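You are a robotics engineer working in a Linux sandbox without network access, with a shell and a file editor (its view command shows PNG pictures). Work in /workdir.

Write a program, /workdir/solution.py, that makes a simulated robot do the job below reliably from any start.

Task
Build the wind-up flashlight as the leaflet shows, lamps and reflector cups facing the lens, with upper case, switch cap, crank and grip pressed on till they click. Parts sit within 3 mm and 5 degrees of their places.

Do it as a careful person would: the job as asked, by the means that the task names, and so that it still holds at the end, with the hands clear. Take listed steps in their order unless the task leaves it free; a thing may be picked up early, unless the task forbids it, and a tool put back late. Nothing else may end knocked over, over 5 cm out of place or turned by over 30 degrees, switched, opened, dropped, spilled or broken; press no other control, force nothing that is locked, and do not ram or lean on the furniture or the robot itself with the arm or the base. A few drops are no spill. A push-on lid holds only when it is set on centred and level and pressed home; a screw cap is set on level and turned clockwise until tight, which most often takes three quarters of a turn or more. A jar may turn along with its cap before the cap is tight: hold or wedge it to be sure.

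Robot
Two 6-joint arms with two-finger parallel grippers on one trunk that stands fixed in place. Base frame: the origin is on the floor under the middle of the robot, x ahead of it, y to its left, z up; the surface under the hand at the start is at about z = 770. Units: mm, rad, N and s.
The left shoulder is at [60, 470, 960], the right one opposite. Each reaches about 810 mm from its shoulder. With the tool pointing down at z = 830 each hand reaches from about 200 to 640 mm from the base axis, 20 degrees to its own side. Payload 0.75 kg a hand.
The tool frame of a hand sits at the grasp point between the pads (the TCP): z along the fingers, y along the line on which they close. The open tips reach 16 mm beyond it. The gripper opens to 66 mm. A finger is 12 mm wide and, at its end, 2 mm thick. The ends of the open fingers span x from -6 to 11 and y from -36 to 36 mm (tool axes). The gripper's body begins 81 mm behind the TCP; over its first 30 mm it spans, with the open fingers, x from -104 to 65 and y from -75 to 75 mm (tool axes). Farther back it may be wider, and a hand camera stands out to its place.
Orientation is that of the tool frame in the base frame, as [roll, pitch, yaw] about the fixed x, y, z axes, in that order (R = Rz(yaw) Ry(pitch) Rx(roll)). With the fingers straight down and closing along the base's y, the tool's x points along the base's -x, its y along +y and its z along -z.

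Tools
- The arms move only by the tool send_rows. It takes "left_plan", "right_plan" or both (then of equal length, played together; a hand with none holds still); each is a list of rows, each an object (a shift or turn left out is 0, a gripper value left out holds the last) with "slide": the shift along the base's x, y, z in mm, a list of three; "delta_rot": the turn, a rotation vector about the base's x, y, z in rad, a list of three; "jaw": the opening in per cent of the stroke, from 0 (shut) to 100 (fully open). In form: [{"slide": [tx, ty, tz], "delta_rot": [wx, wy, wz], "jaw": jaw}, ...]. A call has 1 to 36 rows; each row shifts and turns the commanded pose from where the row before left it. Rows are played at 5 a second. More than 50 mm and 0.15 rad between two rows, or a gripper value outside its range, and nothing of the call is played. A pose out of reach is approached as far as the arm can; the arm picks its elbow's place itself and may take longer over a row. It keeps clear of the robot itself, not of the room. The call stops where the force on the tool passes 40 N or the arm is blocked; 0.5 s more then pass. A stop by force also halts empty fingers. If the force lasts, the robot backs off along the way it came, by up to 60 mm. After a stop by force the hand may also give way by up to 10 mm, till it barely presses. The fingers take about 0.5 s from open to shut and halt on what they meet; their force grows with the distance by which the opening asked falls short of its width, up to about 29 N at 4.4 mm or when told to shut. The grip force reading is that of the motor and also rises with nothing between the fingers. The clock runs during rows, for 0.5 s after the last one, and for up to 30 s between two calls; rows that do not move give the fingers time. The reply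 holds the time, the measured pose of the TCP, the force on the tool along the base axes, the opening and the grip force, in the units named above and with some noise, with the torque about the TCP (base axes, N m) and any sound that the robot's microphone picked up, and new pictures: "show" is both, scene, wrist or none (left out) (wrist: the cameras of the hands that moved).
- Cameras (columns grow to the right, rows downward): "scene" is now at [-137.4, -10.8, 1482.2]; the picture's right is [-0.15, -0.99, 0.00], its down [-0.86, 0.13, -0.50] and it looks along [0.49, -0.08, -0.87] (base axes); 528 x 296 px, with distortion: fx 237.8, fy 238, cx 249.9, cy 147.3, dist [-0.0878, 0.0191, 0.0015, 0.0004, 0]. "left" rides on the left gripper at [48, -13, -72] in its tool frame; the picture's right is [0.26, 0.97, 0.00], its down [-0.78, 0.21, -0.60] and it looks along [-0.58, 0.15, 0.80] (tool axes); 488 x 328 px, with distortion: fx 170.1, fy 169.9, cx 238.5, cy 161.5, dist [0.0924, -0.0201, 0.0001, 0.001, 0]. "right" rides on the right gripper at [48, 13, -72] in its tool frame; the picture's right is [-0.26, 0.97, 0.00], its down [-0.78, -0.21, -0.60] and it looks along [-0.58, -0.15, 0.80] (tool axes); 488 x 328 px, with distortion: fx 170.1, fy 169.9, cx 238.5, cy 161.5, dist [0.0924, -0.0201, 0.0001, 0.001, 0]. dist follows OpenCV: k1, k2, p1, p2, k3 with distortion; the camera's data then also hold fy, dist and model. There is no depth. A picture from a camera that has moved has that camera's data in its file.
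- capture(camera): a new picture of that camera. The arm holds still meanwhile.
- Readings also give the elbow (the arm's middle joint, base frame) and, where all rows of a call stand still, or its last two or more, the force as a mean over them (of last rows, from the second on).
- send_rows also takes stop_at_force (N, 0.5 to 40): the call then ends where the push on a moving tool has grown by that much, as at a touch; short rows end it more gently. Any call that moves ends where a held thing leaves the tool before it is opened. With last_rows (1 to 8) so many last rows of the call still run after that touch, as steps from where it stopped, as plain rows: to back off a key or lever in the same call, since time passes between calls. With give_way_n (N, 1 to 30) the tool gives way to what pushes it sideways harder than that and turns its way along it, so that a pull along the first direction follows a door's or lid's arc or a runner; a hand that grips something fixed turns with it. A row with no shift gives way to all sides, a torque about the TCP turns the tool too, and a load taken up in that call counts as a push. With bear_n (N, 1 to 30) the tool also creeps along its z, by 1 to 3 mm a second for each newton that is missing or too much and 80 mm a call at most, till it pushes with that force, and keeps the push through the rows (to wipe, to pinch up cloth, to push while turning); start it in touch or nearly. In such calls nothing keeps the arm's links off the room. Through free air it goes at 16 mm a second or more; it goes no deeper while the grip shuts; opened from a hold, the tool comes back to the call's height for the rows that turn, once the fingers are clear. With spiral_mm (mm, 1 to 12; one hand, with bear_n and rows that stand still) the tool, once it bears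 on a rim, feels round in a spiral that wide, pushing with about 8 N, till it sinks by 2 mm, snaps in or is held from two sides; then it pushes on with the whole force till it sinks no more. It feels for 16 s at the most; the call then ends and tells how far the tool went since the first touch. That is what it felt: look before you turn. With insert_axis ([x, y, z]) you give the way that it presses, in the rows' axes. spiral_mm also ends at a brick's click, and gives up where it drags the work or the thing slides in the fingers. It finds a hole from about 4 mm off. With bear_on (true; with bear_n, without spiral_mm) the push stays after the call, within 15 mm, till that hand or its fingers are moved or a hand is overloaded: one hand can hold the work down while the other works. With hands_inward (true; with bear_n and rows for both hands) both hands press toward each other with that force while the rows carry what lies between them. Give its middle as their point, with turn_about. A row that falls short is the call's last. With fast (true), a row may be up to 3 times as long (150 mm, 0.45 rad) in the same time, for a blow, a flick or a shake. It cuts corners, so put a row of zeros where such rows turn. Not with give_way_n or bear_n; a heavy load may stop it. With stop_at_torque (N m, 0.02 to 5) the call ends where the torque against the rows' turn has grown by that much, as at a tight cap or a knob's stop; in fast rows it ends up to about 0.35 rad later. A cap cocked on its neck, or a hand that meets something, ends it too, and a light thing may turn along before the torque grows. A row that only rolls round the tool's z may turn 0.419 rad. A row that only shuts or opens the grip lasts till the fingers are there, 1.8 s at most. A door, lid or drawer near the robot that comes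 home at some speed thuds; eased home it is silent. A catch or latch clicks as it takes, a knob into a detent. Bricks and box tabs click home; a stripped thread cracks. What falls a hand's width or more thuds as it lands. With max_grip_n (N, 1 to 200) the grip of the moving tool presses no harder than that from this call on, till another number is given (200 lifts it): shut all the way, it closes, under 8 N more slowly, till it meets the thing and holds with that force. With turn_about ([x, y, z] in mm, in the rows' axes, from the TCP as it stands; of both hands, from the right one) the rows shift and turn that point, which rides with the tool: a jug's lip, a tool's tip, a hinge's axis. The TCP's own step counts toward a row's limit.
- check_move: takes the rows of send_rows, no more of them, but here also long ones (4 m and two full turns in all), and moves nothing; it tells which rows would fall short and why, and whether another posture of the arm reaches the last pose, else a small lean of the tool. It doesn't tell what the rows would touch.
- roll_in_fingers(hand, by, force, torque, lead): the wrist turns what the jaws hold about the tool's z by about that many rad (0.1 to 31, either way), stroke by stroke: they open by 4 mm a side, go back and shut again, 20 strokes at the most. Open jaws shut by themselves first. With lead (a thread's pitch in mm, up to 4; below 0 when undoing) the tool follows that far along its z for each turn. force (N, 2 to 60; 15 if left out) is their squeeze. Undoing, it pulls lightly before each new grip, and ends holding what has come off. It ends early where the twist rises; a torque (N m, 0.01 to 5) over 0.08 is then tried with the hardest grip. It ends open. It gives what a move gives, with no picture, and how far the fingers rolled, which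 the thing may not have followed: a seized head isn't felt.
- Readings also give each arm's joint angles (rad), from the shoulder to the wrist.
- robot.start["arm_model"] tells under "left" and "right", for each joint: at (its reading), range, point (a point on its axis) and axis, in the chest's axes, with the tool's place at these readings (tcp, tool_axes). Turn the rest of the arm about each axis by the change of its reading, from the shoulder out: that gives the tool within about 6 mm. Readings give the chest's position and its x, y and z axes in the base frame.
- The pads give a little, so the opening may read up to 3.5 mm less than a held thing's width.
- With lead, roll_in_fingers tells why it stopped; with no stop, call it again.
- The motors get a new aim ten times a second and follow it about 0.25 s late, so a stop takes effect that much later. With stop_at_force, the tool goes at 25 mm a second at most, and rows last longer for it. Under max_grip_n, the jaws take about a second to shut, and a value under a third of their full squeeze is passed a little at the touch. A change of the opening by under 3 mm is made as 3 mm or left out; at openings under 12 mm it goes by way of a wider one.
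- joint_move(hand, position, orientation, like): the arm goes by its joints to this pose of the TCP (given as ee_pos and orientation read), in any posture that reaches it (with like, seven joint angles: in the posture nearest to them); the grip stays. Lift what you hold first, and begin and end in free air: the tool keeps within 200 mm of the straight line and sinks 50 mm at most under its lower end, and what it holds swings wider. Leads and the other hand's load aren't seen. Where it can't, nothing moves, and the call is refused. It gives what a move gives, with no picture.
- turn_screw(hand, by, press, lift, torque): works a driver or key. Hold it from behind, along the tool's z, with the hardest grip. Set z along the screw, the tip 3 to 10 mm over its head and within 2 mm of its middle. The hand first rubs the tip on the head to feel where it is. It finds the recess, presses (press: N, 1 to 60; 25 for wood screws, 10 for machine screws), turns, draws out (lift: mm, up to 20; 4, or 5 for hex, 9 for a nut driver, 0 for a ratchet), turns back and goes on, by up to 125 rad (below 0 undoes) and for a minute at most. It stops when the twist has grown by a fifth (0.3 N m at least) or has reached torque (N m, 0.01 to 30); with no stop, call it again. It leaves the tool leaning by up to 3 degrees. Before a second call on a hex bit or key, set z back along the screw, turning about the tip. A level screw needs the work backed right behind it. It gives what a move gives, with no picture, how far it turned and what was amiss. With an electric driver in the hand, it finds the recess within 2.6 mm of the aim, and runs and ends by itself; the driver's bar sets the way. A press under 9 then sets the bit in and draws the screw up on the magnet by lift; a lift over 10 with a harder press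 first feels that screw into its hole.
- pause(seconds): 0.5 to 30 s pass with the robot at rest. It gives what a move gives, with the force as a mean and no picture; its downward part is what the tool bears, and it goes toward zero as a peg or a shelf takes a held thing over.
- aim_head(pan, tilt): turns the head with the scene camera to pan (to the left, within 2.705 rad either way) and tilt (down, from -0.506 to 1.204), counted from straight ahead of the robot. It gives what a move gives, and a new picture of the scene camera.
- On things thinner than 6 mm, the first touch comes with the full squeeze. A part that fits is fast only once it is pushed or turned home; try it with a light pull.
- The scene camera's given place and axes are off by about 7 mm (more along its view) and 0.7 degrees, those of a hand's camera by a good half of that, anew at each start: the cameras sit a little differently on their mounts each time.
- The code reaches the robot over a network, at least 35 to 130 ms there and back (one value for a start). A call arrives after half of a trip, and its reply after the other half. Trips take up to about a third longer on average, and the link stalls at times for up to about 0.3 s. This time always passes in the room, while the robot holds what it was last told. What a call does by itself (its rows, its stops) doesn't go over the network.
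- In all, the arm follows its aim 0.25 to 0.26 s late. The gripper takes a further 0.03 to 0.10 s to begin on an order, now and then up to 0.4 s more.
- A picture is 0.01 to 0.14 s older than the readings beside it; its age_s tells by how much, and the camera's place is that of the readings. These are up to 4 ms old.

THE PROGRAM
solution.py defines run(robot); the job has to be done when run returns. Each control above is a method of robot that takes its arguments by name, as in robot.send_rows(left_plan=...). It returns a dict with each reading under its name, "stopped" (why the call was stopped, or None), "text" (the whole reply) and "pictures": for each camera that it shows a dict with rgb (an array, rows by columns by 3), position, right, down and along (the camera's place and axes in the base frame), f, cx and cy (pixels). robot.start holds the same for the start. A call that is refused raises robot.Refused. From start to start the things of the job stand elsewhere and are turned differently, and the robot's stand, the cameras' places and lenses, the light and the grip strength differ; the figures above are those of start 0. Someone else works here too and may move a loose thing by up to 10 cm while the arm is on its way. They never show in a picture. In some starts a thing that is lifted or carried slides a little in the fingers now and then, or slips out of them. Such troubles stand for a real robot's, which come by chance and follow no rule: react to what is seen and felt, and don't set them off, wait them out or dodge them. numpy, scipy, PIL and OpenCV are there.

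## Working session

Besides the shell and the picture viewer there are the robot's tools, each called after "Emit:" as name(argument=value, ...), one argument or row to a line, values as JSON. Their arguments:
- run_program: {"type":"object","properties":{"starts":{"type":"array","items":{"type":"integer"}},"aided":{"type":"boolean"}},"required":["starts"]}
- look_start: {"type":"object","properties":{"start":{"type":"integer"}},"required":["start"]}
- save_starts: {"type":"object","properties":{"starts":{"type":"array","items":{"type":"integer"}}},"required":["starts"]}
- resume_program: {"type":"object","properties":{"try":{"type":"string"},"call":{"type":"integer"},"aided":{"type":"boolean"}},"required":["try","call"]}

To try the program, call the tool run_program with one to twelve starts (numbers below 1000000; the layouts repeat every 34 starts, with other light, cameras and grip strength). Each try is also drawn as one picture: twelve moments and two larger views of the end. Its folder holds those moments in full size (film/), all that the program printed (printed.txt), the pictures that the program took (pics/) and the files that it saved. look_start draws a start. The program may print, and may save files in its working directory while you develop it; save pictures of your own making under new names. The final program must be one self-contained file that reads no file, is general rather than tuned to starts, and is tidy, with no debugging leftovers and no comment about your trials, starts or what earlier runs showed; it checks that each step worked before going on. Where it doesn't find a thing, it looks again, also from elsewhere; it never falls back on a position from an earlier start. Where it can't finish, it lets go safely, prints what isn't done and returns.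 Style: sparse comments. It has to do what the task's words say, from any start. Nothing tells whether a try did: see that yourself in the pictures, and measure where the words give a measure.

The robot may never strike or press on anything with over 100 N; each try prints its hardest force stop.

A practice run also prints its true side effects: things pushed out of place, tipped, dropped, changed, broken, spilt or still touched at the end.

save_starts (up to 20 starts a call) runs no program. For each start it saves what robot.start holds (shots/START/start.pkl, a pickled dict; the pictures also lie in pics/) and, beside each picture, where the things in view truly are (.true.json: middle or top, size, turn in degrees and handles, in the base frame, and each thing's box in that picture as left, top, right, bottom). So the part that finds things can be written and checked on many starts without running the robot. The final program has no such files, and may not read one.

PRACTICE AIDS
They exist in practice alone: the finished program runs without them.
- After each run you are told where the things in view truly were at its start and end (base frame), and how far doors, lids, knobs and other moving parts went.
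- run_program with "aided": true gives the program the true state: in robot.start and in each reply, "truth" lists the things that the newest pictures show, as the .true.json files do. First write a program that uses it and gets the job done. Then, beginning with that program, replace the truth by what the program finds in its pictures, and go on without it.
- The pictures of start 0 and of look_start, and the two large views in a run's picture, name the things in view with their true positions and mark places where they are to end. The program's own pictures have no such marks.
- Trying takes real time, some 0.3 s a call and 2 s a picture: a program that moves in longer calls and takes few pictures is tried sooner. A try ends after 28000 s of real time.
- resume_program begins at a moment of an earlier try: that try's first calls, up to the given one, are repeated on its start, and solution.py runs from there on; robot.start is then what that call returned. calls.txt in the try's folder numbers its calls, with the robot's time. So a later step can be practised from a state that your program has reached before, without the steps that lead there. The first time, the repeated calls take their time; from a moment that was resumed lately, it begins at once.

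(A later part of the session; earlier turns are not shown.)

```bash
        fits = [self.fit(part, views, [0.8, 0.8, 1.5], 2.5, 2), self.fit(part, views, [3, 3, 4], 10, 16)]
        best = fits[fits[1].support > 1.15 * fits[0].support]
        if best.support > 0.5 * part.kind.plain:
            part.pose = best.T
        return best.support > 0.5 * part.kind.plain

    def inspect(self, part, centre, leniency=1.0):
        """Looks at a place from near by; whether the part rests there."""
        kind, views = part.kind, self.close_views(centre)
        rivals = [p for p in self.parts if not p.built and p.pose is not None and norm(p.centre - centre) < 12]
        others = self.scenery(part, *rivals)
        fit = locate(kind, views, centre, others, 4)
        if part.pose is not None:
            fit = max(fit, polish(kind, views, self.fit(part, views, [2, 2, 1], 3), others, 3), key=merit)
        if fit.support < leniency * kind.plain or intrudes(kind, fit.T, self.bodies(*(p for p in self.parts if not p.built))):
            return False
        if kind.wrong is not None:
            fit, margin = right_way_round(kind, views, fit.T, others)
            if margin < 1.15:
                views = views + self.close_views(apply(fit.T, kind.middle), (50, -50, 140, -140, 0), 112)
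                fit = right_way_round(kind, views, fit.T, others)[0]
        for rival in rivals:
            rival.pose = None
        part.pose = fit.T
        return True

    def seek(self, part):
        """Finds a part, looking ever more widely; someone may have moved it."""
        if part.is_on_case() and self.track(part, self.close_views(part.centre)):
            return
        if part.pose is not None:
            if self.inspect(part, part.centre):
                return
            part.pose = None
            fit = find(part.kind, self.views, self.bodies())
            if fit and self.inspect(part, apply(fit.T, part.kind.middle)):
                return
        for leniency in 1.0, 0.85, 0.75:
            views, tried = self.survey(), []
            self.take_stock(views)
            spots = [] if part.pose is None else [part.centre]
            spots += candidates(part.kind, views, self.bodies(part))[:3]
            spots += candidates(part.kind, views, self.bodies(*(p for p in self.parts if not p.built)))[:4]
            del views
            for spot in spots:
                if all(norm(spot - other) > 12 for other in tried):
                    tried.append(spot)
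                    if self.inspect(part, spot, leniency):
                        return
                    part.pose = None
        raise Missing(f'the {part.name} was not found')


# ---------------------------------------------------------------- handling the parts

class Builder(Workshop):
    """held: the part in the active hand, its pose there and the width by which it is held."""
    held = None

    def hover(self, arm, T, tolerance=0.9):
        """Goes straight to a pose and sees to it that the tool is turned as asked."""
        arm.line(T)
        for _ in range(3):
            if norm(gap(T, arm.pose)[3:]) > tolerance * DEG:
                arm.line(T)

    def check_hold(self, arm):
        part, _, width = self.held
        if not max(0.7, width - 4.5) < arm.width < width + 2.2:
            raise Trouble(f'the {part.name} is not in the fingers as it should be')

    def grasp(self, arm, part, G, width):
        """Brings the fingers round a part by sight and shuts them."""
        kind = part.kind
        overlap = np.clip(apply(part.pose, kind.shape.points)[:, 2].max() - apply(part.pose @ G, PAD)[2], 4, 12)
        self.use(arm)
        self.go(arm, shift(z=overlap + 24) @ part.pose @ G, np.clip(width + PICK_PLAY, 10, 66), self.terrain())
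        for mm in 0.8, 0.4:
            fit = self.fit(part, [self.look(arm)], [mm, mm, 0.3], [1, 1, 0.5 + mm])
            if fit.count > 25 and fit.support < 0.35 * kind.plain:
                raise Trouble(f'the {part.name} is no longer there')
            part.pose = fit.T
            if mm > 0.5:
                self.hover(arm, shift(z=overlap + 7) @ part.pose @ G)
        goal = apply(part.pose @ G, PAD)
        arm.settle(PAD, goal + EZ * (overlap + 1), 0.8, 3)
        if arm.lower(PAD, goal, 0.8) > 2.5:
            raise Trouble('the fingers are blocked')
        arm.settle(PAD, goal, 0.45, 4)
        miss = gap(inv(arm.pose) @ part.pose @ G @ shift(*PAD), shift(*PAD))
        arm.grip(0)
        self.held = part, nudge(shift(*PAD), miss * [1, 0, 1, 0, 1, 0]) @ shift(*-PAD) @ inv(G), width
        self.check_hold(arm)

    def in_hand(self, arm, host=False, free=True):
        """Looks how the part sits in the fingers, and with host where its seat is; returns how far it has slid."""
        part, H, width = self.held
        self.check_hold(arm)
        view = self.look(arm, [(part.kind.shape, H)], free)
        tool, rider = arm.pose, view.bodies.pop()
        view.pose = tool @ arm.mount

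        def fit(mm, degrees, tries):
            info = about(spread(mm, degrees, tool[:3, :3]), tool[:3, :3] @ (PAD - H[:3, 3]))
            return hunt([view], part.kind.shape, tool @ H, info, self.scenery(part), tries)

        still, slid = fit([0.5, 0.25, 0.4], [0.7, 1.7, 0.7], 1), fit([3, 0.4, 3], [1.5, 10, 3], 16)
        now = inv(tool) @ (slid if slid.support > 1.3 * still.support + 0.02 else still).T
        self.held = part, now, width
        if host:
            view.bodies.append((rider[0], inv(arm.mount) @ now))
            self.refit_host(part, [view])
        return np.abs(apply(now, part.kind.shape.points) - apply(H, part.kind.shape.points)).max()

    def carry(self, arm, T, options, height, play, host=False):
        """Brings the held part to a height over the pose T, or over a better one of options if it slides in the fingers."""
        part, H, width = self.held
        terrain = self.terrain()
        self.go(arm, shift(z=height + 12) @ T @ inv(H), None, terrain, apply(H, part.kind.shape.points[::5]))
        for looks in range(5):
            before = part.seat if host else I4
            slid = self.in_hand(arm, host)
            H, moved = self.held[1], (part.seat if host else I4) @ inv(before)
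            T, options = moved @ T, [(moved @ S, cost) for S, cost in options]
            if slid < 1.5 and looks:
                return T
            if slid > 2:
                T = best_place(arm, part.kind, H, options, terrain, width + play)
                if T is None:
                    break
                self.go(arm, shift(z=height + 12) @ T @ inv(H), None, terrain, apply(H, part.kind.shape.points[::5]))
            self.hover(arm, shift(z=height) @ T @ inv(H), 0.6)
        raise Trouble(f'the {part.name} has slid in the fingers')

    def let_go(self, arm, play):
        part, H, width = self.held
        if arm.width > 0.7:
            part.pose = arm.pose @ H
        arm.grip(min(max(width, arm.width) + play + 0.5, 66))
        self.held = None
        arm.lead_to(np.zeros(6))
        arm.rise(18)

    def put_down(self, arm, T):
        T = self.carry(arm, T, [(shift(z=z) @ T, z) for z in (0, 2, 4)], 9, PICK_PLAY)
        arm.lower(PAD, apply(T @ inv(self.held[1]), PAD), -0.3)
        self.let_go(arm, PICK_PLAY)

    def insert(self, arm, T):
        """Sets the held part into its seat, feeling for it if it is caught, and pushes it home."""
        part = self.held[0]
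        kind = part.kind
        rise = apply(T, kind.middle)[2] - apply(part.seat, kind.middle)[2]
        T = self.carry(arm, T, seats(part), kind.entry + 8 - rise, SEAT_PLAY, True)
        rise = apply(T, kind.middle)[2] - apply(part.seat, kind.middle)[2]
        goal = apply(part.seat, EZ * kind.entry) - EZ * kind.entry
        point = apply(self.held[1] @ inv(T), part.seat[:3, 3] + EZ * rise)
        caught, depth, snaps = max(kind.entry - 2 - kind.give, rise + 1), rise - 0.7 * kind.give, arm.snaps
        arm.settle(point, goal + EZ * (kind.entry + 2.2), 0.3, 8)
        height = arm.lower(point, goal, depth)
        if height > caught:
            arm.feel_round()
            height = arm.lower(point, goal, depth)
        self.check_hold(arm)
        if height > caught:
            raise Trouble(f'the {part.name} does not find its seat')
        if arm.snaps == snaps and (kind.clicks or height > rise + 1):
            arm.push(point, 31 if kind.clicks else 6, goal[2] + rise - 2.5 - 2 * kind.give if kind.clicks else goal[2] + rise + 0.5)
        part.snapped = kind.clicks and arm.snaps > snaps
        self.let_go(arm, SEAT_PLAY)
        if arm.width and part.pose is not None:
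            part.pose = shift(z=-rise) @ T

    def press(self, part):
        """Presses a part home with the shut fingertips."""
        kind, terrain = part.kind, self.terrain()
        top = apply(part.pose, kind.top) if kind.clicks else part.centre + kind.top - kind.middle
        poses = LOOKOUTS.copy()
        poses[:, :3, 3] = top + EZ * 3 - poses[:, :3, :3] @ PAD
        choices = [cheapest(poses, strain(arm, poses) + (arm is not self.active), lambda T: terrain.crowding(T, 0)) for arm in self.arms]
        arm, (T, _) = min(zip(self.arms, choices), key=lambda choice: choice[1][1])
        if T is None:
            raise Trouble(f'there is no room to press the {part.name}')
        self.use(arm)
        self.go(arm, shift(z=20) @ T, 0, terrain)
        self.look(arm)
        self.hover(arm, shift(z=7) @ T)
        self.look(arm)
        tips = PAD + np.array([[-4.85, 0, 0], [4.85, 0, 0]])
        lowness = np.exp(-(tips - PAD) @ T[2, :3] / 0.7)
        point, snaps = lowness @ tips / lowness.sum(), arm.snaps
        arm.settle(point, top + EZ * 3)
        arm.lower(point, top, -kind.entry)
        arm.push(point, 33 if kind.clicks else 6, top[2] - kind.entry - 2 * kind.give)
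        part.snapped = kind.clicks and arm.snaps > snaps
        arm.rise(15)

    def move(self, part, goals):
        """Makes one move of a part toward one of goals; None stands for its seat."""
        move = plan(self.arms, part, goals or seats(part), self.terrain(part))
        if move is None:
            return False
        k, grasp, part.pose, T, last = move
        arm, width = self.arms[k], part.kind.widths[grasp]
        lift = part.kind.entry + 5 if part.is_on_case() else 12
        part.dislike[k, grasp] += 1.0
        part.dislike[k, part.kind.widths == width] += 0.4
        self.grasp(arm, part, part.kind.grasps[grasp], width)
        part.pose = None
        arm.rise(max(lift, 12))
        self.check_hold(arm)
        if last and not goals:
            self.insert(arm, T)
        else:
            self.put_down(arm, T)
        return True

    def make_room(self, part):
        """Takes away the loose part that lies nearest to one that cannot be reached."""
        near = [p for p in self.parts if not p.built and p is not part and p.pose is not None]
        for other in sorted(near, key=lambda p: norm(p.centre - part.centre) - p.kind.radius)[:2]:
            self.seek(other)
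            if self.move(other, resting_places(other.kind, self.terrain())):
                return
        raise Trouble(f'the {part.name} cannot be grasped')

    def free_hand(self):
        """After a mishap: lifts the hand clear and puts down what it still holds."""
        arm = self.active
        if self.held is None:
            return
        part, H, width = self.held
        if part.pose is not None or arm.width < 0.7:
            pose, under = part.pose, apply(arm.pose, PAD) * [1, 1, 0]
            self.let_go(arm, SEAT_PLAY if part.is_on_case() else PICK_PLAY)
            part.pose = set_down(part.kind, np.eye(3), under) if pose is None else pose
            return
        arm.lead_to(np.zeros(6))
        arm.rise(12)
        terrain, R = self.terrain(), (arm.pose @ H)[:3, :3]
        hanging = [(shift(z=z) @ set_down(part.kind, R, spot), 6 + z / 2) for spot in terrain.free_spots(20) for z in (0, 4, 10, 18)]
        T = best_place(arm, part.kind, H, resting_places(part.kind, terrain) + hanging, terrain, arm.width + PICK_PLAY)
        if T is None:
            raise Trouble(f'there is no room to put the {part.name} down')
        self.go(arm, shift(z=15) @ T @ inv(H), None, terrain, apply(H, part.kind.shape.points[::5]))
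        arm.lower(PAD, apply(T @ inv(H), PAD), -0.3)
        self.let_go(arm, PICK_PLAY)

    def build(self, part):
        """Goes on with a part until it is seen in its seat, or has clicked."""
        part.built, pressed = False, False
        for _ in range(16):
            try:
                self.free_hand()
                if part.snapped:
                    self.track(part, self.close_views(part.centre))
                else:
                    self.seek(part)
                part.built = part.snapped if part.kind.clicks else part.sits()
                if part.built:
                    return
                pressed = part.is_engaged() and not pressed
                if pressed:
                    self.press(part)
                elif not self.move(part, None):
                    self.make_room(part)
            except Trouble as trouble:
                print(f'{part.name}: {trouble}')
        raise Missing(f'the {part.name} does not go into its place')

    def review(self):
        """Before the case is closed: builds anew what has come out of its seat."""
        inner = [p for p in self.parts if p.built]
        for x in -30, 50:
            views = self.close_views(np.array([x, 0, 20.0]))
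            for part in inner:
                if abs(part.centre[0] - x) < 40 and self.track(part, views) and not part.sits():
                    part.built = False
        for part in inner:
            if not part.built:
                self.build(part)

    def turn_crank(self, angles):
        crank, grip = self.kit['crank'], self.kit['grip']
        k, grasp, path = plan_stroke(self.arms, crank, angles, self.terrain(crank, grip))
        arm = self.arms[k]
        crank.dislike[k, grasp] += 0.5
        self.grasp(arm, crank, crank.kind.grasps[grasp], crank.kind.widths[grasp])
        self.in_hand(arm, free=False)
        H = self.held[1]
        for piece in np.array_split(path, len(path) // 3):
            poses = [shift(z=-0.7) @ T @ inv(H) for T in piece]
            arm.follow([arm.calibration.joints(S) for a, b in zip([arm.pose] + poses, poses) for S in straight(a, b) or [b]], free=False)
            arm.step(H[:3, 3], piece[-1][:3, 3] - 0.5 * EZ, free=False)
            crank.pose = arm.pose @ H
            grip.pose = grip.seat
        self.let_go(arm, PICK_PLAY)

    def rest_crank(self):
        """The crank tips its gear over by more than is allowed, unless it is wound on until the switch cap bears it."""
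        crank, grip = self.kit['crank'], self.kit['grip']
        for _ in range(8):
            try:
                self.free_hand()
                views = self.close_views(crank.centre)
                crank.pose = hunt(views, crank.kind.shape, crank.pose, spread(1, [3, 3, 5]), self.scenery(crank, grip), 8).T
                grip.pose = grip.seat
                left = wrap(heading(self.kit['upper case'].pose) + np.pi - heading(crank.pose))
                if abs(left) < 5 * DEG:
                    return
                self.turn_crank([left] + [left - 2 * np.pi * np.sign(left)] * int(abs(left) > 2.6))
            except Trouble as trouble:
                print(f'crank: {trouble}')
        raise Missing('the crank does not rest on the switch cap')

    def work(self):
        self.find_bench()
        self.take_stock(sum((self.calibrate(arm) for arm in self.arms), []))
        for part in self.parts:
            if part.kind is UPPER_CASE:
                self.review()
            self.build(part)
        self.rest_crank()

    def withdraw(self):
        for _ in range(2):
            with suppress(Trouble):
                self.free_hand()
        for _ in range(2):
            with suppress(Trouble):
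                if self.active:
                    self.park(self.active)
                return


def run(robot):
    builder = Builder(robot)
    try:
        builder.work()
        print('The flashlight is built.')
    except (Trouble, Missing) as trouble:
        print(f'Stopped: {trouble}. Not mounted:', ', '.join(p.name for p in builder.parts if not p.built) or 'nothing')
    finally:
        builder.withdraw()
E
sed -i 's/^from copy import copy, deepcopy/from contextlib import suppress\nfrom copy import copy, deepcopy/' src/a_geom.py; python -c "
import pickle; s=pickle.load(open('/workdir/shots/0/start.pkl','rb')); print([k for k in s]); print(s['text'][:300])"
```

```text
['stopped', 'text', 'time', 'left_ee_pos', 'left_orientation', 'left_contact_force', 'left_moment', 'left_width', 'left_grasp_force', 'left_joint angles', 'left_elbow', 'right_ee_pos', 'right_orientation', 'right_contact_force', 'right_moment', 'right_width', 'right_grasp_force', 'right_joint angles', 'right_elbow', 'chest position', 'chest axes', 'head pan, tilt', 'pictures', 'arm_model']
time: 0.0
left_ee_pos: [351.0, 304.8, 1035.3]
left_orientation: [3.133, -0.012, 3.14]
left_contact_force: [-0.4, 0.0, -0.2]
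left_moment: [0.03, 0.01, 0.02]
left_width: 65.9
left_grasp_force: 0.0
left_joint angles: [0.517, -0.068, 0.0, 1.733, 0.0, 1.492, 0.513]
left_elbow: [94.0, 451.0, 1263.1]
right
```

```bash
cd /workdir; ls; wc -l src/*.py
```

```text
__pycache__
bench.pkl
boot.py
calib_bench.py
calib_bench2.py
calib_case.py
calib_finger.py
calib_parts.py
case_cal.pkl
crops.py
dev.py
findcase.py
kin.py
kinfit.py
layouts.json
lib0.py
mont.py
pics
pm.py
runs
shots
solution.py
src
src_ctx6
src_old
start0
t1.py
t10.py
t11.py
t12.py
t13.py
t14.py
t15.py
t16.py
t17.py
t18.py
t19.py
t2.py
t20.py
t21.py
t22.py
t23.py
t24.py
t25.py
t26.py
t27.py
t28.py
t29.py
t3.py
t30.py
t31.py
t32.py
t33.py
t34.py
t35.py
t36.py
t37.py
t38.py
t4.py
t5.py
t6.py
t7.py
t8.py
t8b.py
t9.py
tab.py
up.py
v
xp.py
    87 src/a_geom.py
   126 src/b_shape.py
   291 src/c_view.py
   167 src/d_models.py
   112 src/e_kinematics.py
   218 src/f_arm.py
   267 src/g_plan.py
   240 src/h_search.py
   547 src/i_job.py
  2055 total
```

```bash
cd /workdir; cat src/a_geom.py src/b_shape.py src/c_view.py
```

```text
from contextlib import suppress
from copy import copy, deepcopy
from itertools import islice

import cv2
import numpy as np
from scipy.linalg import block_diag
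from scipy.spatial.transform import Rotation

DEG = np.pi / 180
EX, EY, EZ = np.eye(3)


# ---------------------------------------------------------------- geometry

def norm(v):
    return float(np.linalg.norm(v))


def unit(v):
    v = np.asarray(v, float)
    return v / (np.linalg.norm(v, axis=-1, keepdims=True) + 1e-12)


def rot(w):
    return cv2.Rodrigues(np.asarray(w, float))[0]


def rotvec(R):
    return Rotation.from_matrix(R).as_rotvec()


def frame(R=None, p=(0, 0, 0)):
    T = np.eye(4)
    if R is not None:
        T[:3, :3] = R
    T[:3, 3] = p
    return T


def shift(x=0.0, y=0.0, z=0.0):
    return frame(None, (x, y, z))


def turn(w):
    return frame(rot(w))


def inv(T):
    return frame(T[:3, :3].T, -T[:3, :3].T @ T[:3, 3])


def apply(T, X):
    return np.asarray(X, float) @ T[:3, :3].T + T[:3, 3]


def nudge(T, x):
    """T shifted by x[:3] and turned by x[3:] about its own origin, in outer axes."""
    return frame(rot(x[3:]) @ T[:3, :3], T[:3, 3] + x[:3])


def gap(A, B):
    """The nudge that takes B to A."""
    return np.r_[A[:3, 3] - B[:3, 3], rotvec(A[:3, :3] @ B[:3, :3].T)]


def align(a, b):
    """The shortest rotation that takes direction a to b."""
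    a, b = unit(a), unit(b)
    axis = np.cross(a, b)
    if norm(axis) < 1e-9:
        axis = np.cross(a, EX if abs(a[0]) < 0.9 else EY)
    return rot(unit(axis) * np.arccos(np.clip(a @ b, -1, 1)))


def angle(a, b):
    return float(np.arccos(np.clip(unit(a) @ unit(b), -1, 1)))


def heading(T):
    return np.arctan2(T[1, 0], T[0, 0])


def wrap(a):
    return (a + np.pi) % (2 * np.pi) - np.pi


# ---------------------------------------------------------------- solid models

CORNERS = np.array([[x, y, z] for z in (0, 1) for y in (0, 1) for x in (0, 1)])
BLOCK_EDGES = np.array([(i, i + k) for k in (1, 2, 4) for i in range(8) if not i & k])
BLOCK_FACES = np.array([(0, 2, 6, 4), (1, 3, 7, 5), (0, 1, 5, 4), (2, 3, 7, 6), (0, 1, 3, 2), (4, 5, 7, 6)])
(VOID, TABLE, MAT, WOOD, ORANGE, STEEL, BRASS, GREEN, WHITE, YELLOW, RED, CYAN, BLACK, GREY, GLASS,
 HOLE, FINGER, MIRROR) = range(18)


def box(x, y, z, stuff):
    span = np.array([sorted(x), sorted(y), sorted(z)], float)
    return dict(corners=span[np.arange(3), CORNERS], stuff=stuff)


def rod(radius, z, stuff, at=(0, 0), bore=0.0, axes=None):
    """A cylinder or tube from z[0] to z[1] along the third of axes."""
    axes = np.eye(3) if axes is None else axes
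    return dict(radius=radius, bore=bore, half=abs(z[1] - z[0]) / 2, stuff=stuff, axes=axes,
                centre=axes @ [at[0], at[1], (z[0] + z[1]) / 2])


class Shape:
    """A union of six-sided blocks and cylinders that can be ray-cast and gives its edges."""

    def __init__(self, pieces, step=2.0):
        self.pieces = pieces
        blocks = [p for p in pieces if 'corners' in p]
        rods = [p for p in pieces if 'radius' in p]
        self.stuff = np.array([p['stuff'] for p in blocks + rods])
        self.corners = np.array([p['corners'] for p in blocks]).reshape(-1, 8, 3)
        quad = self.corners[:, BLOCK_FACES]
        normal = unit(np.cross(quad[:, :, 2] - quad[:, :, 0], quad[:, :, 3] - quad[:, :, 1]))
        middle = quad.mean(2)
        outward = ((middle - self.corners.mean(1, keepdims=True)) * normal).sum(-1, keepdims=True)
        self.normal = normal * np.sign(outward)
        self.offset = (self.normal * middle).sum(-1)
        self.radius, self.bore, self.half = (np.array([p[k] for p in rods], float) for k in ('radius', 'bore', 'half'))
        self.centre = np.array([p['centre'] for p in rods]).reshape(-1, 3)
        self.axes = np.array([p['axes'] for p in rods]).reshape(-1, 3, 3)
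        self.points, self.tangents = self.fixed_edges(step)

    def fixed_edges(self, step):
        points, tangents = [], []

        def along(length, least):
            n = max(least, int(length / step))
            return (np.arange(n)[:, None] + 0.5) / n

        for a, b in self.corners[:, BLOCK_EDGES].reshape(-1, 2, 3):
            t = along(norm(b - a), 1)
            points.append(a + t * (b - a))
            tangents.append(np.tile(unit(b - a), (len(t), 1)))
        for c, A, r0, r1, h in zip(self.centre, self.axes, self.radius, self.bore, self.half):
            for r, z in [(r, z) for r in (r0, r1) if r for z in (-h, h)]:
                t = 2 * np.pi * along(2 * np.pi * r, 12)
                points.append(c + r * (np.cos(t) * A[:, 0] + np.sin(t) * A[:, 1]) + z * A[:, 2])
                tangents.append(np.cos(t) * A[:, 1] - np.sin(t) * A[:, 0])
        self.runs = [along(2 * h, 1) * 2 - 1 for h in self.half]
        return np.vstack(points), np.vstack(tangents)

    def edges(self, eye):
        """Points and tangents of the sharp edges, and of the cylinders' outlines as seen from eye."""
        points, tangents = [self.points], [self.tangents]
        for c, A, r, h, t in zip(self.centre, self.axes, self.radius, self.half, self.runs):
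            e = (eye - c) @ A
            spread = np.arccos(min(1.0, r / (np.hypot(e[0], e[1]) + 1e-9)))
            for a in np.arctan2(e[1], e[0]) + np.array([spread, -spread]):
                points.append(c + A @ [r * np.cos(a), r * np.sin(a), 0] + t * h * A[:, 2])
                tangents.append(np.tile(A[:, 2], (len(t), 1)))
        return np.vstack(points), np.vstack(tangents)

    def distance(self, X):
        """About how far points are from the shape; below 0 inside it."""
        blocks = (np.einsum('pfi,ni->npf', self.normal, X) - self.offset).max(-1)
        local = np.einsum('npi,pij->npj', X[:, None] - self.centre, self.axes)
        rods = np.maximum(np.hypot(local[..., 0], local[..., 1]) - self.radius, np.abs(local[..., 2]) - self.half)
        return np.c_[blocks, rods].min(1)

    def cast(self, eye, rays):
        """For each ray: the parameter of its first hit (inf for none), the normal and the stuff there."""
        n = len(rays)
        every = np.arange(n)
        reach, normal, stuff = np.full(n, np.inf), np.zeros((n, 3)), np.zeros(n, int)
        if len(self.corners):
            slope = (self.normal.transpose(1, 0, 2) @ rays.T).astype(np.float32)
            t = (self.offset - self.normal @ eye).T[..., None].astype(np.float32) / (slope + 1e-12)
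            entries = np.where(slope < 0, t, -1e9)
            enter, leave = entries.max(0), np.where(slope < 0, 1e9, t).min(0)
            enter[(enter > leave) | (enter < 0)] = np.inf
            k = enter.argmin(0)
            reach, stuff = enter[k, every].astype(float), self.stuff[k]
            normal = self.normal[k, entries[:, k, every].argmax(0)]
        if len(self.radius):
            o = np.einsum('pi,pij->jp', eye - self.centre, self.axes)[..., None]
            d = self.axes.transpose(2, 0, 1) @ rays.T + 1e-12
            a = d[0] ** 2 + d[1] ** 2
            mid = -(o[0] * d[0] + o[1] * d[1]) / a
            rest = mid ** 2 - (o[0] ** 2 + o[1] ** 2) / a
            outer, inner = (np.sqrt(np.maximum(rest + r[:, None] ** 2 / a, 0)) for r in (self.radius, self.bore))
            level, thick = -o[2] / d[2], self.half[:, None] / np.abs(d[2])
            enter, leave = np.maximum(mid - outer, level - thick), np.minimum(mid + outer, level + thick)
            hollow = np.abs(enter - mid) < inner
            enter = np.where(hollow, mid + inner, enter)
            enter[(enter >= leave) | (enter < 0)] = np.inf
            k = enter.argmin(0)
            i = every[enter[k, every] < reach]
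            k = k[i]
            reach[i], stuff[i] = enter[k, i], self.stuff[len(self.corners) + k]
            local = (o[:, k, 0] + reach[i] * d[:, k, i]).T
            flat = reach[i] == (level - thick)[k, i]
            local = unit(np.where(flat[:, None], local * EZ, local * [1, 1, 0]))
            normal[i] = np.einsum('nij,nj->ni', self.axes[k], local * np.where(hollow[k, i], -1, 1)[:, None])
        return reach, normal, np.where(np.isfinite(reach), stuff, VOID)


def cast(bodies, rays):
    """First hits of rays from the origin on (shape, pose) pairs: depth, normal, stuff, index of the body."""
    n = len(rays)
    depth, normal, stuff, owner = np.full(n, 1e6), np.zeros((n, 3)), np.zeros(n, int), np.full(n, -1)
    for k, (shape, T) in enumerate(bodies):
        t, nrm, st = shape.cast(inv(T)[:3, 3], rays @ T[:3, :3])
        hit = t < depth
        depth[hit], normal[hit], stuff[hit], owner[hit] = t[hit], nrm[hit] @ T[:3, :3].T, st[hit], k
    return depth, normal, stuff, owner


# ---------------------------------------------------------------- pictures and model fitting

# For each stuff: its two log colour ratios, their spread, and its range of log brightness against the mat's.
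LOOKS = {TABLE: (0.07, -0.14, 0.06, -2.2, -0.1), MAT: (-0.22, 0.14, 0.055, -1.4, 0.3), WOOD: (0.2, -0.43, 0.08, -1.5, 0.5),
         ORANGE: (0.58, -0.85, 0.13, -1.5, 0.5), STEEL: (-0.03, 0.0, 0.16, -2.0, 0.7), BRASS: (0.18, -0.65, 0.15, -1.7, 0.5),
         GREEN: (-0.56, -0.48, 0.12, -1.8, 0.3), WHITE: (0.02, -0.08, 0.08, -0.7, 0.8), YELLOW: (0.1, -0.95, 0.15, -1.2, 0.6),
         RED: (0.92, -0.15, 0.12, -1.5, 0.4), CYAN: (-0.7, 0.2, 0.1, -1.3, 0.6), BLACK: (0.0, -0.03, 0.06, -2.6, 0.0),
         GREY: (0.01, -0.04, 0.06, -1.0, 0.7), GLASS: (-0.1, 0.02, 0.12, -0.9, 0.5), HOLE: (0.0, 0.0, 0.3, -3.0, 0.3),
         FINGER: (0.03, -0.09, 0.07, -2.6, -0.5), MIRROR: (-0.08, 0.0, 0.3, -2.5, 0.8)}
MAT_TONE = np.array([5.15, *LOOKS[MAT][:2]])


def tone(rgb):
    """Log brightness and two log colour ratios; shadows change only the first."""
    rgb = np.asarray(rgb, np.float32) + 12
    v = np.log(rgb)
    return np.stack([np.log((rgb[..., 0] + rgb[..., 1] + rgb[..., 2]) / 3), v[..., 0] - v[..., 1], v[..., 2] - v[..., 1]], -1)


def likeness(tones, stuff):
    """From 0 to 1: how well tones suit a stuff, in any shade and somewhat paler or deeper."""
    u, v, width, dark, bright = LOOKS[stuff]
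    light = tones[..., 0] - float(MAT_TONE[0])
    depth = np.clip((tones[..., 1] * u + tones[..., 2] * v) / (u * u + v * v + 1e-6), 0.6, 1.35)
    off = ((tones[..., 1] - depth * u) ** 2 + (tones[..., 2] - depth * v) ** 2) / width ** 2
    return np.exp(-0.5 * (off + ((light - np.clip(light, dark, bright)) / 0.2) ** 2))


def white_balance(picture):
    """Gains that bring the blue mat, which must be in the picture, to its usual colour."""
    tones = tone(cv2.blur(np.asarray(picture['rgb']), (3, 3)))
    blue = tones[(tones[..., 2] - tones[..., 1] > 0.16) & (tones[..., 1] < -0.08) & (tones[..., 2] > -0.08)]
    if len(blue) < 500:
        return None
    lit = blue[blue[:, 0] >= np.median(blue[:, 0])]
    off = MAT_TONE - np.median(lit, 0)
    return np.exp(1.08 * (np.array([off[1], 0, off[2]]) + off[0] - (off[1] + off[2]) / 3))


class View:
    """A picture without lens distortion. pose: the camera in the room; bodies: what rides with it."""
    ZOOM = 2
    maps = {}

    def __init__(self, picture, gains=1.0):
        rgb = np.asarray(picture['rgb'], np.uint8)
        self.h, self.w = rgb.shape[:2]
        self.f = float(picture['f'])
        self.c = np.array([picture['cx'], picture['cy']]) - 0.5
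        key = (self.f, *self.c, self.h, self.w)
        if key not in self.maps:
            K = np.array([[self.f, 0, self.c[0]], [0, picture.get('fy', self.f), self.c[1]], [0, 0, 1]])
            ideal = np.array([[self.f, 0, self.c[0]], [0, self.f, self.c[1]], [0, 0, 1 / self.ZOOM]]) * self.ZOOM
            mx, my = cv2.initUndistortRectifyMap(K, np.array(picture.get('dist', np.zeros(5)), float), None, ideal,
                                                 (self.w * self.ZOOM, self.h * self.ZOOM), cv2.CV_32FC1)
            inside = (mx > 1) & (mx < self.w - 2) & (my > 1) & (my < self.h - 2)
            self.maps[key] = mx, my, inside[::self.ZOOM, ::self.ZOOM]
        mx, my, self.inside = self.maps[key]
        self.fine = cv2.remap(rgb, mx, my, cv2.INTER_CUBIC, borderMode=cv2.BORDER_REPLICATE)
        self.gains = np.float32(gains)
        self.tones = tone(self.fine[::self.ZOOM, ::self.ZOOM] * self.gains)
        self.likenesses, self.slopes = {}, None
        axes = Rotation.from_matrix(np.array([picture[k] for k in ('right', 'down', 'along')]).T).as_matrix()
        self.pose = frame(axes, picture['position'])
        self.bodies = []

    def pixel(self, P):
        return P[..., :2] / np.maximum(P[..., 2:], 1e-3) * self.f + self.c

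    def see(self, X):
        return self.pixel(apply(inv(self.pose), X))

    def rays(self, uv):
        uv = np.asarray(uv, float)
        return np.concatenate([(uv - self.c) / self.f, np.ones(uv.shape[:-1] + (1,))], -1)

    def on_plane(self, uv, z):
        d = self.rays(uv) @ self.pose[:3, :3].T
        return self.pose[:3, 3] + d * (z - self.pose[2, 3]) / np.minimum(d[..., 2:], -1e-3)

    def shows(self, uv):
        i = np.clip(np.rint(uv), 0, [self.w - 1, self.h - 1]).astype(int)
        return self.inside[i[..., 1], i[..., 0]] & (np.abs(i - uv).max(-1) < 1)

    def sample(self, uv):
        m = (np.asarray(uv) * self.ZOOM).astype(np.float32)
        return cv2.remap(self.fine, m, None, cv2.INTER_LINEAR, borderMode=cv2.BORDER_REPLICATE) * self.gains

    def like(self, stuff):
        if stuff not in self.likenesses:
            tones = cv2.GaussianBlur(self.tones, (3, 3), 0.6)
            glare = np.clip((self.fine[::self.ZOOM, ::self.ZOOM, :2].min(-1) - 215.0) / 30, 0, 0.9) * (stuff in (YELLOW, WHITE))
            self.likenesses[stuff] = np.maximum(likeness(tones, stuff), glare).astype(np.float16)
        return self.likenesses[stuff]

    def suits(self, stuff, uv):
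        """The likeness at pixels uv, each row of them to its own stuff."""
        x, y = (np.clip(np.rint(uv[..., k]), 0, n - 1).astype(int) for k, n in enumerate((self.w, self.h)))
        result = np.ones(x.shape, np.float32)
        for s in set(stuff) - {VOID}:
            result[stuff == s] = self.like(s)[y[stuff == s], x[stuff == s]]
        return result


class Outline:
    """The edge points of a shape at pose T that a view shows, with the stuff on their two sides."""

    def __init__(self, view, shape, T, others=()):
        to_cam = inv(view.pose)
        C = to_cam @ T
        X, tangent = shape.edges(inv(C)[:3, 3])
        P = apply(C, X)
        index = np.flatnonzero((P[:, 2] > 20) & view.shows(view.pixel(P)))
        P, tangent = P[index], tangent[index] @ C[:3, :3].T
        uv = view.pixel(P)
        run = tangent[:, :2] - P[:, :2] / P[:, 2:] * tangent[:, 2:]
        normal = unit(run) @ [[0, 1], [-1, 0]]
        bodies = [(shape, C)] + [(s, to_cam @ S) for s, S in others] + view.bodies
        sides = np.array([-0.12, 0.12])[:, None, None] * normal + uv
        depth, facing, stuff, owner = (a.reshape((2, len(uv)) + a.shape[1:])
                                       for a in cast(bodies, view.rays(sides.reshape(-1, 2))))
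        on = (np.abs(depth - P[:, 2]) < 0.018 * P[:, 2]) & (owner == 0)
        step = np.abs(depth[0] - depth[1]) > 0.02 * P[:, 2]
        real = (stuff[0] != stuff[1]) | step | ((facing[0] * facing[1]).sum(-1) < 0.7)
        keep = on.any(0) & real & (depth.min(0) > 0.982 * P[:, 2]) & (np.linalg.norm(run, axis=1) > 0.25)
        flip = ~on[0]
        normal[flip] *= -1
        stuff = np.where(flip, stuff[::-1], stuff)
        self.view = view
        self.index, self.uv, self.normal = index[keep], uv[keep], normal[keep]
        self.X = X[self.index]
        self.inner, self.outer = stuff[:, keep]
        self.border = self.inner != self.outer
        self.length = (np.linalg.norm(run, axis=1) * view.f / P[:, 2])[keep]
        if view.bodies and len(self.uv):
            near = self.uv + np.array([-2.0, 2.0])[:, None, None] * self.normal
            depth, _, stuff, _ = cast(view.bodies, view.rays(near.reshape(-1, 2)))
            hidden = (stuff == FINGER).reshape(2, -1) & (depth.reshape(2, -1) < P[keep, 2] + 3)
            self.only(~hidden.any(0) | (self.inner == FINGER))

    def only(self, keep):
        for k in ('index', 'uv', 'normal', 'X', 'inner', 'outer', 'border', 'length'):
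            setattr(self, k, getattr(self, k)[keep])
        return self

    def agreement(self, uv):
        """How well the colours beside places uv (a row for each point) suit the point's two sides."""
        out = 1.5 * self.normal[:, None]
        inner, outer = self.view.suits(self.inner, uv - out), self.view.suits(self.outer, uv + out)
        return (0.2 + 0.8 * inner) * (0.35 + 0.65 * outer)

    def search(self, uv, reach):
        """Where the picture's edges lie along the normals from uv: offsets, and strengths from 0 to 1."""
        t = np.arange(-reach - 2, reach + 2.01, 0.5)
        line = uv[:, None] + t[:, None] * self.normal[:, None]
        aside = (self.normal @ [[0, 1], [-1, 0]])[:, None] * 0.9
        rgb = sum(self.view.sample(line + s * aside) for s in (-1, 0, 1)) / 3
        change = tone(rgb)
        change = change[:, 3:] - change[:, :-3]
        colour = np.where(self.border, 2.5, 1.0)[:, None]
        power = np.sqrt(change[..., 0] ** 2 + colour ** 2 * (change[..., 1:] ** 2).sum(-1))
        sharp = np.linalg.norm(rgb[:, 3:] - rgb[:, :-3], axis=-1)
        t = (t[3:] + t[:-3])[1:-1] / 2
        mid = sharp[:, 1:-1]
        peak = (mid >= sharp[:, :-2]) & (mid > sharp[:, 2:])
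        power = np.maximum(power[:, 1:-1], np.maximum(power[:, 2:], power[:, :-2]))
        strength = np.where(peak, power ** 2 / (power ** 2 + 0.15 ** 2), 0)
        strength = strength * self.agreement(uv[:, None] + t[:, None] * self.normal[:, None])
        merit = strength * np.sqrt(power) * np.exp(-0.5 * (t / (0.6 * reach + 0.3)) ** 2)
        k = merit.argmax(1)
        i = np.arange(len(k))
        a, b, c = sharp[i, k], sharp[i, k + 1], sharp[i, k + 2]
        return t[k] + 0.25 * np.clip((c - a) / (2 * b - a - c + 1e-6), -1, 1), strength[i, k]


def spread(shift_mm, turn_deg, axes=None):
    """The information matrix of a pose that is known to these sigmas, along the given axes."""
    sigma = np.r_[np.ones(3) * shift_mm, np.ones(3) * turn_deg * DEG]
    A = np.kron(np.eye(2), np.eye(3) if axes is None else axes)
    return A @ np.diag(sigma ** -2.0) @ A.T


def about(info, point):
    """Information on a pose about a point, told about an origin from which the point lies so."""
    lever = np.eye(6)
    lever[:3, 3:] = np.cross(np.eye(3), point).T
    return lever.T @ info @ lever


def edge_rows(outline, T):
    """Pixel places of an outline's points for the pose T, and their change along the normals with a nudge."""
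    view = outline.view
    W = apply(T, outline.X)
    P = apply(inv(view.pose), W)
    n = outline.normal
    g = np.c_[n, -(n * P[:, :2]).sum(1) / P[:, 2]] * view.f / P[:, 2:] @ view.pose[:3, :3].T
    return view.pixel(P), np.c_[g, np.cross(W - T[:3, 3], g)]


class Fit:
    """Refines the pose of a shape so that its edges lie on those in the views, where bright things bloom a little."""

    def __init__(self, views, shape, T, info, others=(), reaches=(5, 3, 2, 1.5), prior=None, trust=0.3, bloom=0.4):
        prior = T if prior is None else prior
        self.info, self.score, self.support, self.count = info, 0.0, 0.0, 0
        drawn, outlines = None, []
        for reach in reaches:
            if drawn is None or norm(gap(T, drawn) * [1, 1, 1, 25, 25, 25]) > 1.0:
                drawn = T
                outlines = [o for o in (Outline(v, shape, T, others) for v in views) if len(o.uv) > 3]
            if not outlines:
                break
            rows, offsets, strengths = [], [], []
            for o in outlines:
                uv, J = edge_rows(o, T)
                offset, strength = o.search(uv, reach)
                rows.append(J)
                offsets.append(offset)
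                strengths.append(strength)
            J, offset, strength = np.vstack(rows), np.concatenate(offsets), np.concatenate(strengths)
            worth = np.concatenate([np.where(o.border, 1.0, 0.4) * np.minimum(o.length, 1.5) for o in outlines])
            J = np.c_[J, np.concatenate([o.border for o in outlines])]
            known = block_diag(info, bloom ** -2.0)
            x, away = np.zeros(7), np.r_[gap(T, prior), 0]
            for width in np.array([1.0, 0.6, 0.4, 0.3, 0.25]) * reach:
                w = trust * worth * strength / (1 + ((offset - J @ x) / width) ** 2) ** 2 / (0.35 + 0.25 * reach) ** 2
                H = known + J.T @ (w[:, None] * J)
                x = np.linalg.solve(H, J.T @ (w * offset) - known @ away)
            self.info, self.bloom = H[:6, :6] - np.outer(H[6, :6], H[6, :6]) / H[6, 6], x[6]
            T = nudge(T, x[:6])
            self.miss = offset - J @ x
            self.hits = strength * np.exp(-0.5 * (self.miss / 0.6) ** 2)
            self.count, self.score = float(worth.sum()), float(worth @ self.hits / worth.sum())
        if self.count and outlines:
            sides = np.concatenate([8 * k + 4 * (o.outer == HOLE) + 4 * (o.inner == HOLE) * (o.outer != HOLE) + (o.normal > 0) @ [1, 2] for k, o in enumerate(outlines)])
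            weight = np.bincount(sides, worth)
            rates = (np.bincount(sides, worth * self.hits) + 0.5 * self.score + 1e-6) / (weight + 0.5)
            self.support = float(np.exp(np.average(np.log(rates), weights=np.sqrt(weight))))
        self.T, self.outlines = T, outlines
        self.sigma = np.sqrt(np.diag(np.linalg.inv(self.info)))


def slide(outline, radius, step=1.5, count=1):
    """The best shifts of an outline across its picture, as (score, shift in pixels)."""
    view = outline.view
    if view.slopes is None:
        t = cv2.GaussianBlur(view.tones, (0, 0), 0.8) * np.float32([1, 2.5, 2.5])
        gx, gy = (cv2.Sobel(t, -1, 1 - k, k, scale=0.25) for k in (0, 1))
        xx, xy, yy = ((a * b).sum(-1) for a, b in ((gx, gx), (gx, gy), (gy, gy)))
        turns = [(np.float32(np.cos(a)), np.float32(np.sin(a))) for a in np.arange(8) * np.pi / 8]
        power = np.sqrt(np.abs([xx * c * c + 2 * xy * c * s + yy * s * s for c, s in turns]))
        power = np.maximum(power - 0.5 * np.roll(power, 4, 0), 0)
        view.slopes = (power / (power + 0.15) * view.inside).astype(np.float16)
    outline = copy(outline).only(np.linspace(0, len(outline.uv) - 1, min(len(outline.uv), 150)).astype(int))
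    bins = np.rint(np.arctan2(outline.normal[:, 1], outline.normal[:, 0]) * 8 / np.pi).astype(int) % 8
    t = np.arange(-radius, radius + 0.01, step)
    uv = (outline.uv[:, None] + np.stack(np.meshgrid(t, t), -1).reshape(-1, 2)).astype(np.float32)
    x, y = (np.clip(np.rint(uv[..., k]), 0, n - 1).astype(int) for k, n in enumerate((view.w, view.h)))
    worth = np.where(outline.border, 1.0, 0.3)
    score = (worth / worth.sum()) @ (view.slopes[bins[:, None], y, x] * outline.agreement(uv))
    score = score.reshape(len(t), len(t)).astype(np.float32)
    peaks = np.argwhere(score >= cv2.dilate(score, np.ones((3, 3))))
    best = sorted(peaks, key=lambda p: -score[p[0], p[1]])[:count]
    return [(float(score[i, j]), np.array([t[j], t[i]])) for i, j in best]


def hunt(views, shape, T, info, others=(), tries=1, prior=None):
    """A fit from a rough pose: it starts from several likely poses, each slid to where it suits a view best."""
    doubt = np.linalg.inv(info)
    draws = np.random.default_rng(0).multivariate_normal(np.zeros(6), doubt, tries)
    draws[0] = 0
    starts = []
    for k, x in enumerate(draws):
        S = nudge(T, x)
        outline = Outline(views[k % len(views)], shape, S, others)
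        if len(outline.uv) < 8:
            continue
        middle = apply(S, outline.X.mean(0))
        to_cam = inv(outline.view.pose)
        P = apply(to_cam, middle)
        H = np.c_[np.eye(2), -P[:2] / P[2]] * outline.view.f / P[2] @ to_cam[:3, :3]
        H = H @ np.c_[np.eye(3), np.cross(np.eye(3), middle - S[:3, 3]).T]
        blur = H @ doubt @ H.T
        radius = np.clip(3 * np.sqrt(np.linalg.eigvalsh(blur)[-1]), 3, 60)
        centre = -H @ x
        outline.uv = outline.uv + centre
        score, d = slide(outline, radius, max(1.5, radius / 16))[0]
        starts.append((score, nudge(S, doubt @ H.T @ np.linalg.solve(blur, d + centre))))
    starts = [S for _, S in sorted(starts, key=lambda s: -s[0])[:(tries + 3) // 4]] or [T]
    fits = [Fit(views, shape, S, info, others, (6, 4, 3, 2, 1.5), T if prior is None else prior) for S in starts]
    return max(fits, key=lambda f: f.score)
```

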